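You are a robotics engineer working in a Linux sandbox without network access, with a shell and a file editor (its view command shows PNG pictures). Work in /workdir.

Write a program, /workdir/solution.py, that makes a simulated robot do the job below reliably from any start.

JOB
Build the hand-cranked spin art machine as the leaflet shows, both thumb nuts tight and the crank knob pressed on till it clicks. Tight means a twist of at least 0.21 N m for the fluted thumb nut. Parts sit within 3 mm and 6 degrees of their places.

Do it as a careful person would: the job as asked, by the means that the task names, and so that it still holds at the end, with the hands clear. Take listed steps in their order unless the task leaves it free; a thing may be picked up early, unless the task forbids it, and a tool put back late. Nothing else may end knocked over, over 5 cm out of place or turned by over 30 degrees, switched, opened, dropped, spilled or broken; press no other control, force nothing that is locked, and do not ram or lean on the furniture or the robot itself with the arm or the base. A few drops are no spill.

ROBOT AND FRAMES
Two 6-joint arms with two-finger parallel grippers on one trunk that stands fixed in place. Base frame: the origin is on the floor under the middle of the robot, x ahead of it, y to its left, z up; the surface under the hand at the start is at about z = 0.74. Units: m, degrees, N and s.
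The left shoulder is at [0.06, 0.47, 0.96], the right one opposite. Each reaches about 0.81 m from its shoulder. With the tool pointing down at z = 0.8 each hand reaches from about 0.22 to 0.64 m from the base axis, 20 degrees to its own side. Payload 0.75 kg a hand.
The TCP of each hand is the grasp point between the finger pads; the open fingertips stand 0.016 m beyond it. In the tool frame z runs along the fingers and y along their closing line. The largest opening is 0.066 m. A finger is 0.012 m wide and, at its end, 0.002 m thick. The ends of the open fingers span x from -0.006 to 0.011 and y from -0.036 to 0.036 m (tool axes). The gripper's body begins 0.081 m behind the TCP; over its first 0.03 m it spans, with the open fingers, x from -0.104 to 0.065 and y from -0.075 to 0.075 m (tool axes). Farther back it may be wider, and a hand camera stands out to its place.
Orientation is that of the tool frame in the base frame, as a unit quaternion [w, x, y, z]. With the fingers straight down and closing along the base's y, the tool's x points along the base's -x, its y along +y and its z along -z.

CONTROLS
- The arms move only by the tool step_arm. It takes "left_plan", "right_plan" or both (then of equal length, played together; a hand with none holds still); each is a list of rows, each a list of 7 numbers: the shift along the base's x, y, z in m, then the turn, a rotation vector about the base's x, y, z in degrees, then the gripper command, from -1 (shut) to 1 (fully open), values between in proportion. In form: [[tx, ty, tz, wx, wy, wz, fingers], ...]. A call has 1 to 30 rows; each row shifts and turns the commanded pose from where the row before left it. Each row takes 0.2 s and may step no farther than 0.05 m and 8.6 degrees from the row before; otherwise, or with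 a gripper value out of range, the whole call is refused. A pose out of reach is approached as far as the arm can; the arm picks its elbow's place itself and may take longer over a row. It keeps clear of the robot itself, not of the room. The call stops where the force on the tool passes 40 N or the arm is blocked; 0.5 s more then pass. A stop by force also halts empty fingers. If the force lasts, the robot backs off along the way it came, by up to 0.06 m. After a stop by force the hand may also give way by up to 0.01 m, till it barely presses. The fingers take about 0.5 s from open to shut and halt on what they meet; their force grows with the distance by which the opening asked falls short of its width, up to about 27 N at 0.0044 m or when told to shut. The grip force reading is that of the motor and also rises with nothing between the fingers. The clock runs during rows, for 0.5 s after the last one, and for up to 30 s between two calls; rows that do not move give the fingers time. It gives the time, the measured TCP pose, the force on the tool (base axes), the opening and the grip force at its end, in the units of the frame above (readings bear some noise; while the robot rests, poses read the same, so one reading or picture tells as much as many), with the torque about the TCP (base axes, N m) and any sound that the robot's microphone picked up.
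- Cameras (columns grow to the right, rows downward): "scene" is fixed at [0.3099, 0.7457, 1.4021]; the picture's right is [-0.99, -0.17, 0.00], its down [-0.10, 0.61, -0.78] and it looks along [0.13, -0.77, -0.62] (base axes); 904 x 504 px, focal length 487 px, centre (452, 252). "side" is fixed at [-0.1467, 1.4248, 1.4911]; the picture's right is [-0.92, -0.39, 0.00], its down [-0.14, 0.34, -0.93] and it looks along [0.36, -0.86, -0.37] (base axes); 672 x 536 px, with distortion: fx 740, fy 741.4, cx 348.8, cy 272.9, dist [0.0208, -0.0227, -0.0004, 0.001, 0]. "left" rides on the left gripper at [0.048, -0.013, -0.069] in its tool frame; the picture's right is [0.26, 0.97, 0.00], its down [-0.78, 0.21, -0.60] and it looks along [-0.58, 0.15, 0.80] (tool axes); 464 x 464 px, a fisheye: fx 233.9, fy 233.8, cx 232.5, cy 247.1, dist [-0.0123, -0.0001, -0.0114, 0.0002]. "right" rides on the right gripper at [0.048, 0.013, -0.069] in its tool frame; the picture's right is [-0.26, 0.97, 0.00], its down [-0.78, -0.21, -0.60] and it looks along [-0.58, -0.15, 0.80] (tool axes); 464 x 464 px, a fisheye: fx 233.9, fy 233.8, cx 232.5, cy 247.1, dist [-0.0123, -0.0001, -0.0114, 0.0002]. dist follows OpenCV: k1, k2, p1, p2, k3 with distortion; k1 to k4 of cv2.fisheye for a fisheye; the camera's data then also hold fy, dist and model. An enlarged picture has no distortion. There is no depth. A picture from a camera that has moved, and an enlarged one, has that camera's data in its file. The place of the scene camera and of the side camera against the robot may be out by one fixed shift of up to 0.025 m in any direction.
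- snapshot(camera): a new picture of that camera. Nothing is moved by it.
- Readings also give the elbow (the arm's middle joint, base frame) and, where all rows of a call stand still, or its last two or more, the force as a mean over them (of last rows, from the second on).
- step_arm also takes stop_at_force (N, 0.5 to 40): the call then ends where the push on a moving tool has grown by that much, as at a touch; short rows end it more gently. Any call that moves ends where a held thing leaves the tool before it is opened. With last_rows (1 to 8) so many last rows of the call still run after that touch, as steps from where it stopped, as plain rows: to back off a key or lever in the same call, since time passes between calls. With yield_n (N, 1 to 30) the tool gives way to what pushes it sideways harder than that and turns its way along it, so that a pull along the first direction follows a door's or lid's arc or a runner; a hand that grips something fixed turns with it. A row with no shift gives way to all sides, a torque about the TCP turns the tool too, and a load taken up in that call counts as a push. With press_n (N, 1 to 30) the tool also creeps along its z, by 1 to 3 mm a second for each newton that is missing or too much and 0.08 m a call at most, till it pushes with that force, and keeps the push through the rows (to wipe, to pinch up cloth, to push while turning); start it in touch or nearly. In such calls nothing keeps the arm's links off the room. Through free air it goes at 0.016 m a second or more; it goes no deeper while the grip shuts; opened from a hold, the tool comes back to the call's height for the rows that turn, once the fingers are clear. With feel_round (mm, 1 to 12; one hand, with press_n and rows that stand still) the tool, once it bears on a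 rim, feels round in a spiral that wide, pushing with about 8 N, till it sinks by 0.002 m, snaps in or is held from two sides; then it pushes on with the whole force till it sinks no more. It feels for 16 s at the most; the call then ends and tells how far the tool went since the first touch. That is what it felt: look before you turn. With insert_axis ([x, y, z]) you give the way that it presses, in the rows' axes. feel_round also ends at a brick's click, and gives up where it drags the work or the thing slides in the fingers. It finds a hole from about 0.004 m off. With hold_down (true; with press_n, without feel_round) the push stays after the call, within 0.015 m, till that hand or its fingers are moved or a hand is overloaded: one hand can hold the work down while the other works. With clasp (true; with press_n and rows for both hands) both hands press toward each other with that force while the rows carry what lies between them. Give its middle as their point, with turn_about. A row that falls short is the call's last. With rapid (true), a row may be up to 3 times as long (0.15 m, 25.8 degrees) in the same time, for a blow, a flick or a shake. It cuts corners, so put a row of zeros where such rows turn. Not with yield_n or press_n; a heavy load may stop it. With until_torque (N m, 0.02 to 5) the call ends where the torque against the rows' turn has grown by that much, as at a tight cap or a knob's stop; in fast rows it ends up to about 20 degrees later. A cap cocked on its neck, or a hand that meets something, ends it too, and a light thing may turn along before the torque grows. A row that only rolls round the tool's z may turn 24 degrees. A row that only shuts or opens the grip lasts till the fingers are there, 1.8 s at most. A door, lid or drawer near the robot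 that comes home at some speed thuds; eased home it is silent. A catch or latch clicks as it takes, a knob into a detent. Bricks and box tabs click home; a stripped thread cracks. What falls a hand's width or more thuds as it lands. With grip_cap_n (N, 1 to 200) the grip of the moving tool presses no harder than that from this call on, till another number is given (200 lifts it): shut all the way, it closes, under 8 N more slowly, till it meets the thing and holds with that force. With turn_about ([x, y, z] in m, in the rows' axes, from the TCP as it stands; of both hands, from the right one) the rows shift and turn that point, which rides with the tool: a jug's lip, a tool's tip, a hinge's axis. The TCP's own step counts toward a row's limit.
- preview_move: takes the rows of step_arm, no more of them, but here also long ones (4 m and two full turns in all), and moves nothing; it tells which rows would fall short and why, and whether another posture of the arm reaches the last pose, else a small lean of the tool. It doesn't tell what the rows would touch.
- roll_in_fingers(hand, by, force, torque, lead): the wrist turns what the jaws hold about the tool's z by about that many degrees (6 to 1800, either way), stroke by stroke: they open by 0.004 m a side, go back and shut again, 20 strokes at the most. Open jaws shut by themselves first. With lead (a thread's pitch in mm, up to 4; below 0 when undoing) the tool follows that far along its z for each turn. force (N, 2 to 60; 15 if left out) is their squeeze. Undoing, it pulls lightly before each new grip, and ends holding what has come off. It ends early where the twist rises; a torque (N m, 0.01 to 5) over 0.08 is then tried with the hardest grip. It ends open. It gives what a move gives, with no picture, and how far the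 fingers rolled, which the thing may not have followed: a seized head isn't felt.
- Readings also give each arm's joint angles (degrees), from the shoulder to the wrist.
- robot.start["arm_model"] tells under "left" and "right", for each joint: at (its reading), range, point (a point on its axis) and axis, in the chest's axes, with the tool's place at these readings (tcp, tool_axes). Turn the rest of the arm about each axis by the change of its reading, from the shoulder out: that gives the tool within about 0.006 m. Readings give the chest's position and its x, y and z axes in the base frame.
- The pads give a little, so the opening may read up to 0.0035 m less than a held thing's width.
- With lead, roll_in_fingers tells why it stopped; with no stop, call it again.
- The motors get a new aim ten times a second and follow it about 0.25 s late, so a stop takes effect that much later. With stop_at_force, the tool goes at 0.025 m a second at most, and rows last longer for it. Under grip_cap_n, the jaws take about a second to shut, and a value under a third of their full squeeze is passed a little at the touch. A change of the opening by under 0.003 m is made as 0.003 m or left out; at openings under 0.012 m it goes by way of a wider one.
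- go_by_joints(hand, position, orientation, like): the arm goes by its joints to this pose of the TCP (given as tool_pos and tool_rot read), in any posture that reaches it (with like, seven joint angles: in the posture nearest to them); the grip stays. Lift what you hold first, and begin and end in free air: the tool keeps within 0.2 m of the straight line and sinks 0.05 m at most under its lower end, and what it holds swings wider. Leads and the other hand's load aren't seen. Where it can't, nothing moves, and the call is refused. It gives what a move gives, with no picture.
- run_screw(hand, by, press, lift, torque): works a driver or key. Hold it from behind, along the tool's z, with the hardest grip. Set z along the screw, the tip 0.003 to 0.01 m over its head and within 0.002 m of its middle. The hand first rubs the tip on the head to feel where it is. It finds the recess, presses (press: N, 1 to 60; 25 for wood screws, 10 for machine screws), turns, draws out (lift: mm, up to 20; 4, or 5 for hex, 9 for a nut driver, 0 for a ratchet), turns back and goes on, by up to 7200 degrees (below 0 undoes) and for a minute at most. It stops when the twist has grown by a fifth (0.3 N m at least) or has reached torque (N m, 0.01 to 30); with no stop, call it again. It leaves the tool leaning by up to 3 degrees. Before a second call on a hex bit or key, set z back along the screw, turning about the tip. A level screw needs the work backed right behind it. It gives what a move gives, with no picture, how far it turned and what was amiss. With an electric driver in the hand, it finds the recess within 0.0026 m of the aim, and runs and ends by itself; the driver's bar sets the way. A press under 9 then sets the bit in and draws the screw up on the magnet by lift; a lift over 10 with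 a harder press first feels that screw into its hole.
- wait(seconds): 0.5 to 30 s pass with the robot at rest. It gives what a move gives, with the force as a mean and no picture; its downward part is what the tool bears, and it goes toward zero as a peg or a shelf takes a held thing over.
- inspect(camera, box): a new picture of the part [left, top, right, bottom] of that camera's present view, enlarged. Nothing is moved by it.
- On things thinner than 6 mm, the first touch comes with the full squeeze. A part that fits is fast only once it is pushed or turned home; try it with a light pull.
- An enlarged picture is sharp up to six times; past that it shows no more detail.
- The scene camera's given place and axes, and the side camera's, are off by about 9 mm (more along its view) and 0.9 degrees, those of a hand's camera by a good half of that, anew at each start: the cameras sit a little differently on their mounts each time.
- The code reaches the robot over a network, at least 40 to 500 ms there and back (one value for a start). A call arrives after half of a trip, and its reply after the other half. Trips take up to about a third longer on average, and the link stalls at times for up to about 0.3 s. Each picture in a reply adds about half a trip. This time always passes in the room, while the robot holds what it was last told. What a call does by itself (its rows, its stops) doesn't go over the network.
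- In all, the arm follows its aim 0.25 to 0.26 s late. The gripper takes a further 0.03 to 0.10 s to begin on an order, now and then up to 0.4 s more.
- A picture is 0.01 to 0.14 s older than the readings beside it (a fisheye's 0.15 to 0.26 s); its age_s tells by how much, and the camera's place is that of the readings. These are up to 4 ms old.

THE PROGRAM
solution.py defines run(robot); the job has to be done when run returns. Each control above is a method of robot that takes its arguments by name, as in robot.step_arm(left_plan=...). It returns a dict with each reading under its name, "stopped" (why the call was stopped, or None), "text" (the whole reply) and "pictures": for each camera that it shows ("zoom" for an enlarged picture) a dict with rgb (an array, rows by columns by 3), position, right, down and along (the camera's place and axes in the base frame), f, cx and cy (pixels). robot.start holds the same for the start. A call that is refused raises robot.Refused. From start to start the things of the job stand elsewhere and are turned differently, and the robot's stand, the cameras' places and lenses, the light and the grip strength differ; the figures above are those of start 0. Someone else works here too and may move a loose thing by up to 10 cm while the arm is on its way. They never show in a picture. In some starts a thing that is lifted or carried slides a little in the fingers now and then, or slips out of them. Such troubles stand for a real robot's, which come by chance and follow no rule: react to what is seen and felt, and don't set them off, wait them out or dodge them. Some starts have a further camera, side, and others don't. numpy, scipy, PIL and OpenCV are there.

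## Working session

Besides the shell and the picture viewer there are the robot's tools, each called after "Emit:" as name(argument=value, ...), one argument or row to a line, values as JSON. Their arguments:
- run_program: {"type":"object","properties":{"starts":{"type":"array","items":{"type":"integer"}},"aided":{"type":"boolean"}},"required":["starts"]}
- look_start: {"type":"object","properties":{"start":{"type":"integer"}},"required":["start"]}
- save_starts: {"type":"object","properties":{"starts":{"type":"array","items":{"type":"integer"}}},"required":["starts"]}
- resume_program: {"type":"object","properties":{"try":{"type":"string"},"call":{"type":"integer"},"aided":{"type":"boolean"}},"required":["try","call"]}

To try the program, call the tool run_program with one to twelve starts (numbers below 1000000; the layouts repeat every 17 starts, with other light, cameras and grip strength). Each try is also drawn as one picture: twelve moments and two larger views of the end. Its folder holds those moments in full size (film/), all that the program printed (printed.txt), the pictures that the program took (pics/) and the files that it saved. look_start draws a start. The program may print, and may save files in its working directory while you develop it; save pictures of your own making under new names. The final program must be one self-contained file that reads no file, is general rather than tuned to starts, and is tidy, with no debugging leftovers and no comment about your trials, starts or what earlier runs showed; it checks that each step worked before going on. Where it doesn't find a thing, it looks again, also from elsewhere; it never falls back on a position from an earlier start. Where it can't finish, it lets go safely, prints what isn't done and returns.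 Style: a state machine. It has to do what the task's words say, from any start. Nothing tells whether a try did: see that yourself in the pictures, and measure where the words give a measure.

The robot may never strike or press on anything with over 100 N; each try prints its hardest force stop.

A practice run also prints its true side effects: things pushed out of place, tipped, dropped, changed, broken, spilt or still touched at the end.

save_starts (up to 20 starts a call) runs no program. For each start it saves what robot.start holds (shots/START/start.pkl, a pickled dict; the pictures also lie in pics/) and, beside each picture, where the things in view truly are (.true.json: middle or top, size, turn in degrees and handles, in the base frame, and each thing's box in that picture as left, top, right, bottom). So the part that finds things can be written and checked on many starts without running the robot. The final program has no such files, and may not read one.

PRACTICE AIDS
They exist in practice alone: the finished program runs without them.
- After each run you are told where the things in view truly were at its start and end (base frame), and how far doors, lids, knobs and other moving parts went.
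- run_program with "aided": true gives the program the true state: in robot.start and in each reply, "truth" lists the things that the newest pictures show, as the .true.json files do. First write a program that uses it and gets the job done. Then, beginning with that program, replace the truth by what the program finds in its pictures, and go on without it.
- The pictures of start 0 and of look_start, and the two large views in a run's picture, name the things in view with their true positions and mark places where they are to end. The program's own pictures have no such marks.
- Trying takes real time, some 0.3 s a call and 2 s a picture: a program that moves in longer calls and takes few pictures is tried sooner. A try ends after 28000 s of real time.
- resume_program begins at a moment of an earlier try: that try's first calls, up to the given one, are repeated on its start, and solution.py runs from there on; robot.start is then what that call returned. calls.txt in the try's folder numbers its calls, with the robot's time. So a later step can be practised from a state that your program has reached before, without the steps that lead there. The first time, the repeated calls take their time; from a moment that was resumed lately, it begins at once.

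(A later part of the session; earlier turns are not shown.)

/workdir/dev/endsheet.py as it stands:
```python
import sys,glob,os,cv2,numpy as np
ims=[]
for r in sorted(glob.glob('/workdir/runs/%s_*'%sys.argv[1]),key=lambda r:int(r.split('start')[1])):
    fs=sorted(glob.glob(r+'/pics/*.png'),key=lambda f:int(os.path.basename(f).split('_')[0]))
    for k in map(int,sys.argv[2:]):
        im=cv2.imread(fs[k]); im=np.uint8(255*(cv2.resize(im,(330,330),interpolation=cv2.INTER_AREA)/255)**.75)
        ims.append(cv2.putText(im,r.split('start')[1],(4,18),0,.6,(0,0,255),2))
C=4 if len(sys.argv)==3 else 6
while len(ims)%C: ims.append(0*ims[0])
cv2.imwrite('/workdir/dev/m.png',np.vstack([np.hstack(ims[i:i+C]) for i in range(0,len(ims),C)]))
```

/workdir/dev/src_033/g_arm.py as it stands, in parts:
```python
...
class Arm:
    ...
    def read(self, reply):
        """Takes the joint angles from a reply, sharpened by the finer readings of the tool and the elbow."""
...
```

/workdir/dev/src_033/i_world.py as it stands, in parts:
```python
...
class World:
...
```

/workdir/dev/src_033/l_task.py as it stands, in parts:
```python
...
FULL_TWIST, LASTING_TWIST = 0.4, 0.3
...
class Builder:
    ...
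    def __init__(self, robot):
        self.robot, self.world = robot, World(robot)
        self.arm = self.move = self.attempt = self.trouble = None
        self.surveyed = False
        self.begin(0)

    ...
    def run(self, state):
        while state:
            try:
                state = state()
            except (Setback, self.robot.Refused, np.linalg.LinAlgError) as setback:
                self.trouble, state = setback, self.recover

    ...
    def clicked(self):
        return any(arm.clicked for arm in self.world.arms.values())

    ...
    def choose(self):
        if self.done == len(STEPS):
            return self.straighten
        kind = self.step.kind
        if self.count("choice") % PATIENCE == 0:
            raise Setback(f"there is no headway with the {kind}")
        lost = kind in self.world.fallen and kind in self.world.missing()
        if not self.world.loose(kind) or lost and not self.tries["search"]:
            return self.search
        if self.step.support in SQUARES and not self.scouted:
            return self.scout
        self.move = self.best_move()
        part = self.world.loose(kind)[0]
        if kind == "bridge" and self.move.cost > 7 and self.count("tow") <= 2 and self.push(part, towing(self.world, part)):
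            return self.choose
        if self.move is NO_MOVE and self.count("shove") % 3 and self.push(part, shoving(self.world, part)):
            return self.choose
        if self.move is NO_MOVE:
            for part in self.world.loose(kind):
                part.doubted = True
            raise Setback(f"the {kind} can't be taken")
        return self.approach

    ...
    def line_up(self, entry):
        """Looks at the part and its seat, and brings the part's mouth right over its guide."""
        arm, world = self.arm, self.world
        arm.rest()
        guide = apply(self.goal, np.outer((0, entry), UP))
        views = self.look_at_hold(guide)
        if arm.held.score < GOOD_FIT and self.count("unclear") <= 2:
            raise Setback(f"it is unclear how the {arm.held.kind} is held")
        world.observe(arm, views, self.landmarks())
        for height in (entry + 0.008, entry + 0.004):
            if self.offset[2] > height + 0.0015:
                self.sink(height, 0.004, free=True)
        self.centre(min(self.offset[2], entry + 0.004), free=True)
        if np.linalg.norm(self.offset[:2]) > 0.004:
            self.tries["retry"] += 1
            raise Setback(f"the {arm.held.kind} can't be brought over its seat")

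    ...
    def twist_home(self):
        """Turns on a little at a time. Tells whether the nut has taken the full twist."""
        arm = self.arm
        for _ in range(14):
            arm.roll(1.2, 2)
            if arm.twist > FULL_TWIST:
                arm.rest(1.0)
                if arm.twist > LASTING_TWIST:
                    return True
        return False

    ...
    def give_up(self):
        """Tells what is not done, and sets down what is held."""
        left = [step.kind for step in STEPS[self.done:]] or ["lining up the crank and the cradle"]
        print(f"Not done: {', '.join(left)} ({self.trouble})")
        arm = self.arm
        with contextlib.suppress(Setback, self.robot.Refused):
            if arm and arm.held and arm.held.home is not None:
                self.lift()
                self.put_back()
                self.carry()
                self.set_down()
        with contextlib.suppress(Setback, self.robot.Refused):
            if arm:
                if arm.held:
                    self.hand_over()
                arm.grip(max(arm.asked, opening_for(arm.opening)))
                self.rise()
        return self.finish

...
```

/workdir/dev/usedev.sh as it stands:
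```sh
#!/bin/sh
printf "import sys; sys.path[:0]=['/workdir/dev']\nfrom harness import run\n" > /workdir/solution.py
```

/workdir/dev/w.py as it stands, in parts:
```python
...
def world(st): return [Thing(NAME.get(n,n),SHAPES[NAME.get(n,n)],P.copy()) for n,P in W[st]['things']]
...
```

View /workdir/dev/m1.png

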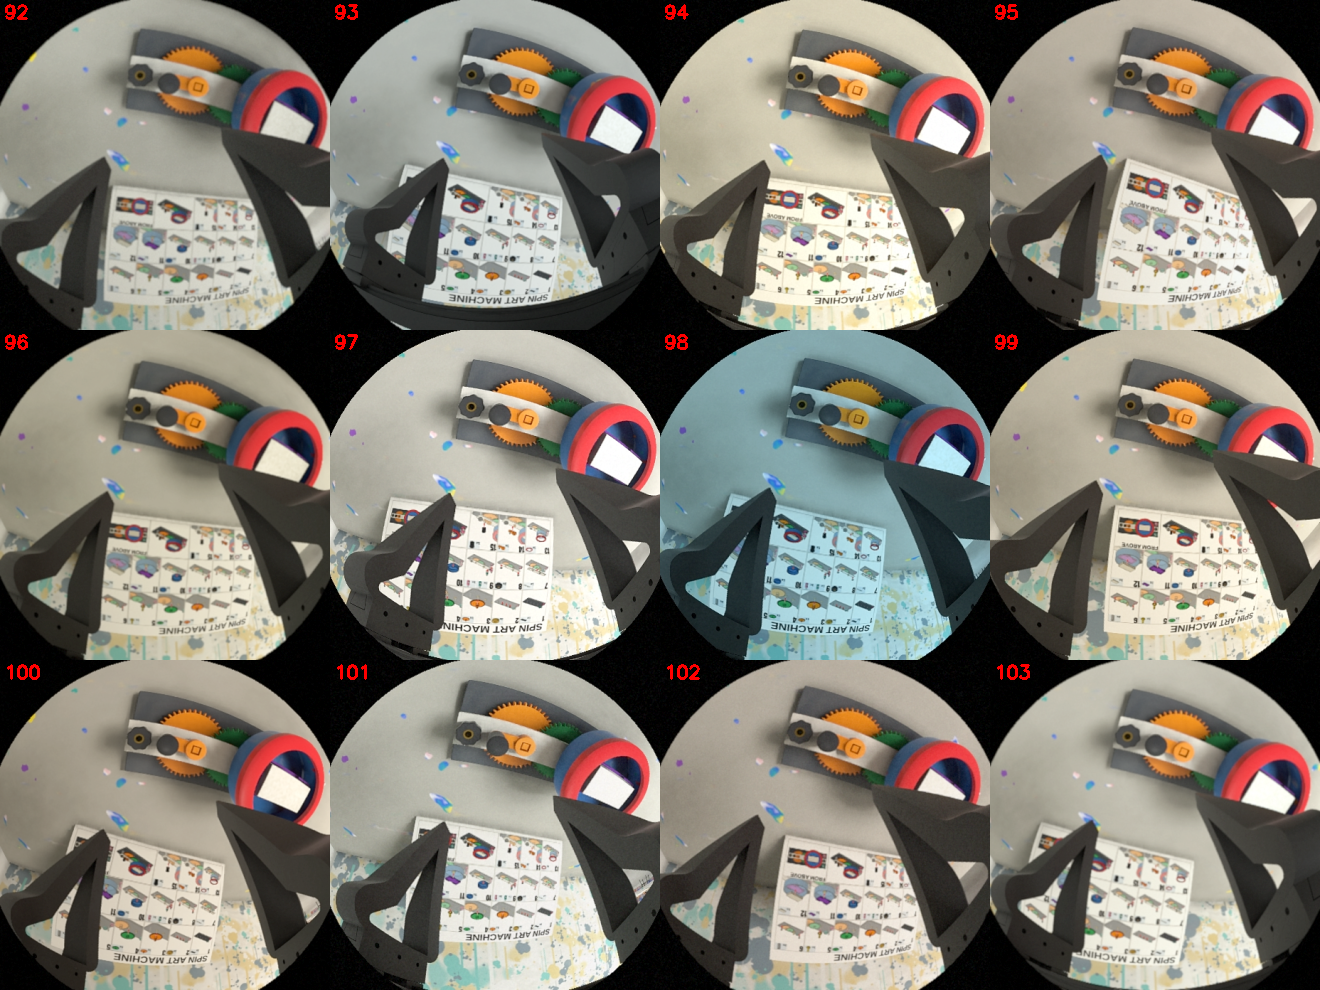

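View /workdir/dev/m.png

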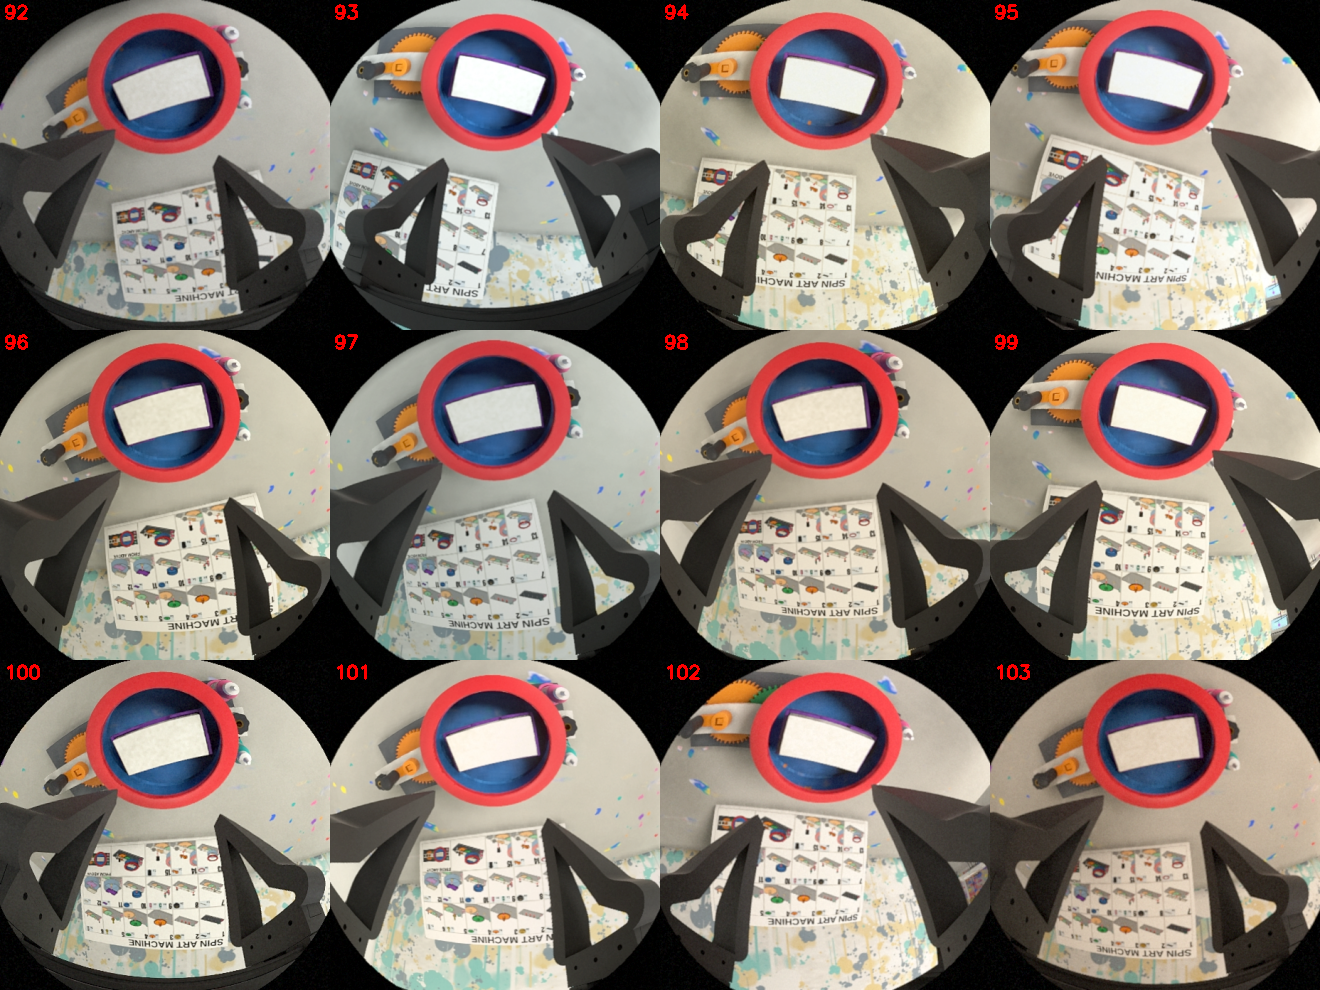

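```bash
cd /workdir; python3 - <<'EOF'
p='src/l_task.py'; s=open(p).read()
s=s.replace('''        self.robot, self.world = robot, World(robot)
''','''        self.world, self.faults = World(robot), (Setback, robot.Refused, ValueError, LookupError, cv2.error)
''')
s=s.replace('''            except (Setback, self.robot.Refused, np.linalg.LinAlgError) as setback:
                self.trouble, state = setback, self.recover''','''            except self.faults as fault:
                self.trouble, state = fault, self.recover''')
s=s.replace("contextlib.suppress(Setback, self.robot.Refused)","contextlib.suppress(*self.faults)")
s=s.replace('''                if arm.twist > LASTING_TWIST:
                    return True''','''                if arm.twist > LASTING_TWIST:
                    print(f"The nut holds a twist of {arm.twist:.2f} N m.")
                    return True''')
s=s.replace('''        arm, world = self.arm, self.world
        world.setbacks += 1
''','''        arm, world = self.arm, self.world
        print(f"Setback: {self.trouble}.")
        world.setbacks += 1
''')
s=s.replace('''                return self.straighten
        return self.finish
''','''                return self.straighten
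        print("Done: all parts are in their seats, the nuts are tight and the knob has clicked.")
        return self.finish
''')
open(p,'w').write(s)
EOF
grep -n "self.robot" src/l_task.py; cat dev/harness.py; cat dev/lg.py
```

```text
"""Dev harness: logging, checkpoints, resume. Settings in /workdir/dev/ctl.json: {"resume": [folder, n], "stop": done, "setbacks": n}"""
import sys,os,json,time,io,traceback; sys.path[:0]=['/workdir/src','/workdir/dev']
os.environ.setdefault('OMP_NUM_THREADS','1')
import pickle,resource,re
import l_task, i_world, f_belief, e_vision, g_arm
from l_task import *
cv2.setNumThreads(1)
np.set_printoptions(precision=1,suppress=True,linewidth=250)
REG={**{'S'+k:v for k,v in SHAPES.items()},**{'Q'+k:v for k,v in SQUARES.items()},**{'U'+k:v for k,v in UNDER_SQUARES.items()},'F1':FINGERS[1],'F-1':FINGERS[-1],'palm':PALM,'deck':DECK,'stand':LEAFLET_STAND}
BACK={id(v):k for k,v in REG.items()}
class P(pickle.Pickler):
    def persistent_id(s,o):
        if isinstance(o,Proxy): return 'robot'
        if isinstance(o,View): return ('view',o.white,o.size,o.f,o.middle,o.fisheye,getattr(o,'radii',None) if o.fisheye else None)
        return BACK.get(id(o))
class U(pickle.Unpickler):
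    robot=None
    def persistent_load(s,k):
        if isinstance(k,tuple):
            v=View.__new__(View); _,v.white,v.size,v.f,v.middle,v.fisheye,v.radii=k; v.angles=np.linspace(0,1.45,3000); return v
        return s.robot if k=='robot' else REG[k]
def loadp(path,robot=None):
    u=U(open(path,'rb')); u.robot=robot; return u.load()
class Halt(Exception): pass
class Proxy:
    def __init__(s,r,n=0): s.r,s.n,s.start,s.Refused,s.t,s.texts=r,n,r.start,r.Refused,0,open('texts.txt','w')
    def __getattr__(s,k):
        f=getattr(s.r,k)
        def g(**a):
            s.n+=1
            try: r=f(**a)
            except s.Refused as e: log('REFUSED',k,e); raise
            s.t=r.get('t',s.t) or s.t
            for p in r.get('pictures',{}).values(): p['n']=s.n
            if 'truth' in r: s.truth=r['truth']
            if k not in('snapshot','inspect'):
                extra=' | '.join(l for l in r['text'].split('\n') if not l.startswith(('left_','right_','chest','t:')))
                print(s.n,k,{x:y for x,y in a.items() if 'plan' not in x},extra,[(x,y) for x,y in r.items() if 'sound' in x],file=s.texts,flush=True)
                if r.get('stopped') or 'out of reach' in extra or k=='roll_in_fingers' or 'press_n' in a or any(w in extra for w in('heard',)): log('  !',k,re.sub(r"\w+ joints allow[^|]*",'',extra)[:300],[(r[x+'_tool_pos'],r[x+'_force']) for x in SIDES if x+'_plan' in a])
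            return r
        return g
LOG=None; R=None; FITS=[]
def log(*a): print('%d %.0fs'%(R.n,R.t),*a,file=LOG,flush=True)
def mm(x): return np.asarray(x)*1e3
def tw(x): return np.r_[x[:3]*1e3,np.degrees(x[3:])]
_v=View.__init__
def vinit(s,p,white=None): _v(s,p,white); s.n=p.get('n',0); s.meta={k:v for k,v in p.items() if k!='rgb'}
View.__init__=vinit
def snap(tag,views,camera,subjects,things):
    FITS.append(dict(n=R.n,tag=tag,views=[(v.n,v.meta,v.white) for v in views],camera=camera,sub=[(t.kind,t.pose,BACK.get(id(t.shape))) for t in subjects],things=[(t.kind,t.pose,BACK.get(id(t.shape))) for t in things if t not in subjects]))
def wrap(cls,name,after,before=None):
    f=getattr(cls,name)
    def g(s,*a,**k):
        b=before(s,*a,**k) if before else None
        r=f(s,*a,**k); after(s,r,b,*a,**k); return r
    setattr(cls,name,g)
def _obs(W,r,b,arm,views,subs):
    if subs:
        log('  obs',arm.side[0],'d',tw(difference(arm.hand,b)),' '.join('%s%s:%.0f'%('' if t in r else '~',t.kind,t.score*100) for t in subs)); snap('obs',views,arm.camera,subs,W.scene(arm))
wrap(World,'observe',_obs,lambda W,arm,v,s:arm.hand)
def _hold(W,r,b,arm,views):
    d=difference(inv(arm.grasp),inv(b)); log('  hold',r,'%.0f'%(arm.held.score*100),'moved(tool)',tw(d),'open %.1f'%(arm.opening*1e3)); sc=W.scene(arm); snap('hold',views,arm.camera,[arm.held],sc)
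wrap(World,'check_hold',_hold,lambda W,arm,v:arm.grasp)
wrap(World,'discover',lambda W,r,b,arm,k:log('  found',[(t.kind,round(t.score*100),tuple(np.round(t.middle*1e3).astype(int).tolist()),round(tilt(t.pose)),*'P'*t.propped) for t in r],'missing',W.missing(),*(('truth',truth_of(BB[0].step.kind)) if W.fallen else ())) or snap('disc',[arm.view],arm.camera,[],W.scene(arm)))
wrap(World,'find_square',lambda W,r,b,arm,g:log('  square',r,'%.1f'%g.square,'vs base %.1f'%((yaw(g.pose)+g.square-yaw(W.base.pose)+45)%90-45)))
wrap(World,'look',lambda W,r,b,arm:[log('  doubted',t.kind,mm(t.pose[:2,3])) for t in W.things if t.doubted and t not in b],lambda W,arm:[t for t in W.things if t.doubted])
wrap(World,'find_leaflet',lambda W,r,b,arm:log('  leaflet',W.leaflet and mm(W.leaflet.pose[:2,3]-W.base.pose[:2,3])))
wrap(Arm,'calibrate_mount',lambda a,r,b:log('  mount',r))
wrap(Arm,'home_in',lambda a,r,b,goal,point,*x,**k:R.n>b and log('  home %.1f in %d'%(r*1e3,R.n-b),tw(difference(a.hand@shift(*point),goal@shift(*point)))),lambda a,*x,**k:R.n)
def off(B): return tw(difference(B.arm.hand@inv(B.arm.grasp),B.goal))
wrap(Builder,'sink',lambda B,r,b,h,*x,**k:log('  sink to %.1f'%(h*1e3),off(B)))
TR=[]
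wrap(Arm,'nudge',lambda a,r,b,*x,**k:a.held and BB and TR.append('(%.1f %.1f|%.1f)'%tuple(off(BB[0])[:3])))
BB=[]
wrap(Builder,'feed',lambda B,r,b,h,*x,**k:log('  feed to %.1f'%(h*1e3),r,''.join(TR),off(B)[3:],'F',B.arm.force),lambda *a,**k:TR.clear())
def _mv(B,m,b):
    if m.part: log('  plan %.1f'%m.cost,m.arm.side,m.part.kind,mm(m.part.pose[:2,3]),'lean %.0f'%(180-tilt(m.part.pose@m.grasp.taken)),'seat' if m.spot is None else 'spot %s tilt %.0f'%(mm(m.spot[:2,3]),tilt(m.spot)),'cpu %.1f'%(time.process_time()-b))
wrap(Builder,'best_move',_mv,lambda B:time.process_time())
wrap(Arm,'roll',lambda a,r,b,d,*x,**k:d>0 and log('  roll %.0f -> %.1f twist %.2f open %.1f'%(d,a.rolled,a.twist,a.opening*1e3),mm(apply(a.hand,ON_AXIS)-BB[0].goal[:3,3])))
wrap(World,'find_turn',lambda W,r,b,arm,w,ri,an:log('  turn',w.kind,r,'%.1f'%wrapped(yaw(w.pose)-yaw(W.base.pose),180)))
wrap(Arm,'follow',lambda a,r,b,*x,**k:a.asked==0 and not a.held and a.force[2]>7 and log('  push',mm(apply(a.hand,(0,0,TIP))),a.force))
wrap(Builder,'twist_home',lambda B,r,b:log('  twisted',r,'%.2f'%B.arm.twist))
wrap(Arm,'take_aim',lambda a,r,b:b and log('  aim',a.side),lambda a:a.astray)
wrap(Builder,'push',lambda B,r,b,p,w:log('  PUSH',p.kind,w and (w[0].side,mm(w[2]),'lean %.0f'%(180-tilt(p.pose@w[1])),p.doubted)))
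wrap(Builder,'ease',lambda B,r,b:log('  EASE',B.spin))
_fa=e_vision.fit_alone
def fa(views,camera,thing,things,root,rounds=4):
    b=thing.pose; r=_fa(views,camera,thing,things,root,rounds); log('  alone',thing.kind,'%.0f'%(r.overall*100),tw(difference(thing.pose,b))); snap('alone',views,camera,[thing],things); return r
l_task.fit_alone=fa
Thing.propped=False
def truth_of(kind):
    name={'bush':'bush','pillar':'pillar','bridge':'bridge','teal bottle':'bottle','pink bottle':'bottle','canvas':'mini canvas','cradle':'cradle'}.get(kind,kind); T=getattr(R,'__dict__',{}).get('truth') or []
    T=T.get('things',T) if isinstance(T,dict) else T
    return [(np.round(mm(t['centre'])).astype(int).tolist(),t['yaw'],t['tilt']) for t in T if name in t['name']]
def inject(B,rng):
    arm=B.arm; play=arm.play
    def p(rows,**o):
        del arm.play; k=int(rng.integers(2,max(min(len(rows),9),2)+1)); rows=np.array(rows)[:k+2][-30:] if len(rows)<=30 else np.array(rows)[:min(k+2,30)]; k=min(k,len(rows)-1)
        g=np.r_[np.full(k,-1.),np.full(len(rows)-k,min(1,2*(arm.opening+.008)/OPEN-1))]
        arm.read(R.step_arm(**{arm.side+'_plan':np.c_[rows,g].tolist()})); arm.read(R.step_arm(**{arm.side+'_plan':[[0,0,0,0,0,0,1 if arm.opening>.05 else g[-1]]]})); arm.aim,arm.way,arm.astray=forward(arm.side,arm.q)[0],np.zeros(6),True
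        arm.own_things(); log('DROP',arm.held.kind,k,mm(arm.held.middle)); raise Stopped('injected')
    arm.play=p
def run(robot):
    global LOG,R
    ctl=json.load(open('/workdir/dev/ctl.json')); LOG=open('log.txt','w'); os.makedirs('ck',exist_ok=True); R=Proxy(robot)
    if ctl.get('resume') and robot.start.get('t',0)>0:
        folder,n=ctl['resume'][os.getcwd().split('start')[-1]]; R.n=n; B,name=loadp('/workdir/runs/%s/ck/%d.pkl'%(folder,n),R); state=getattr(B,name); B.tight=getattr(B,'tight',False); [setattr(a,'clicked',getattr(a,'clicked',False)) for a in B.world.arms.values()]; exec(ctl.get('exec',''),globals(),{'B':B})
        if ctl.get('state'): state=getattr(B,ctl['state'])
    else: B=Builder(R); state=B.calibrate
    start=int(os.getcwd().split('start')[-1]); rng=np.random.default_rng(start+ctl.get('seed',0)); dropped=set(); lo,hi,prob=ctl.get('drops',{}).get(str(start),(0,0,0))
    BB.append(B); setbacks=0; t0=time.time()
    try:
        while state:
            name=state.__name__
            if ctl.get('nonuts') and B.done in(9,10) and name=='choose': B.done=11
            if name in('choose','insert','tighten','press','release','take','survey','check','finish'): P(open('ck/%d.pkl'%R.n,'wb')).dump((B,name))
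            if B.done>=ctl.get('stop',99) or hi and B.done>hi: break
            if B.tries['in vain']>=ctl.get('searches',9) or B.world.setbacks>=ctl.get('setbacks',99) or name=='give_up' and hi:
                if hi and B.done in(9,10,11,12,15,16) and not B.arm.held and name in('choose','give_up'): log('SETBACK SKIP',B.step.kind); B.begin(B.done+1); state=B.choose; continue
                if name!='recover': break
            if name=='carry' and lo<=B.done<=hi and B.done not in dropped and B.move.spot is None:
                dropped.add(B.done)
                if rng.random()<prob and not B.arm.astray and all(a.parked or a is B.arm for a in B.world.arms.values()): inject(B,rng)
            log(name.upper(),B.done,B.step.kind)
            try: state=state()
            except (Setback,robot.Refused,np.linalg.LinAlgError) as e:
                log('SETBACK',e); B.trouble,state=e,B.recover; setbacks+=1
    except Exception: log('CRASH',traceback.format_exc())
    log('END done',B.done,'real %.0f cpu %.0f rss %d'%(time.time()-t0,time.process_time(),resource.getrusage(0).ru_maxrss/1024)); pickle.dump(FITS,open('fits.pkl','wb'))
"""lg.py RUNGLOB [-v from to]: compact view of logs"""
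import sys,glob,re,os
a=sys.argv[1:]
for f in sorted(glob.glob('/workdir/runs/%s*/log.txt'%a[0])):
    L=open(f).read().split('\n')
    if len(a)>1:
        lo,hi=int(a[1]),int(a[2])
        for l in L:
            m=re.match(r'(\d+) ',l)
            if l and (not m or lo<=int(m[1])<=hi) and (len(a)<4 or re.search(a[3],l)): print(re.sub(r' +',' ',re.sub(r'^(\d+) \d+s',r'\1',l)).replace('[ ','[').replace('-0. ','0 ').replace(' 0. ',' 0 ')[:int(os.environ.get('W',200))])
        continue
    out=[]; last=None
    for l in L:
        m=re.match(r'(\d+) (\d+)s (.*)',l)
        if not m:
            if l.strip(): out.append('\n   '+l[:200])
            continue
        n,t,x=int(m[1]),int(m[2]),m[3].strip()
        if x.startswith('CHOOSE'):
            d=int(x.split()[1])
            if d!=last: out.append('|%d@%d'%(d,n)); last=d
        elif 'injected' in x: pass
        elif x.startswith(('SETBACK','REFUSED','CRASH','END')): out.append('\n   %d(%ds) %s\n  '%(n,t,x[:110]))
        elif x.startswith('twisted'): out.append('tw'+x[7:].replace(' True ',''))
        elif 'heard: snap' in x: out.append('snap')
        elif x.startswith('!') and 'torque grew' not in x: out.append('\n   %d %s\n  '%(n,x[:130]))
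        elif x.startswith(('SEARCH','TOW','SET_DOWN','EASE','PUT_BACK','GIVE_UP','TOPPLE','PUSH')): out.append(x.split()[0].lower())
        elif x.startswith('DROP'): out.append('\n   %d %s'%(n,re.sub(r' +',' ',x)))
        elif x.startswith('feed') and x.count('(')>9 and 'False' in x: out.append('feed%d@%d'%(x.count('('),n))
        elif x.startswith('hold False'): out.append('nohold@%d'%n)
    o=re.sub(r'\n\s*\n','\n',' '.join(out)).rstrip().replace('set_down','sd'); o=re.sub(r'(\|\d+@\d+ +)+(?=\|)','',o); print(f.split('/')[-2],o)
```

```bash
cd /workdir; sh dev/usedev.sh; cat dev/ctl.json; cp -r src dev/src_034; python3 -c "import solution; print('ok')"
```

```text
{"setbacks":9,"searches":4}
ok
```

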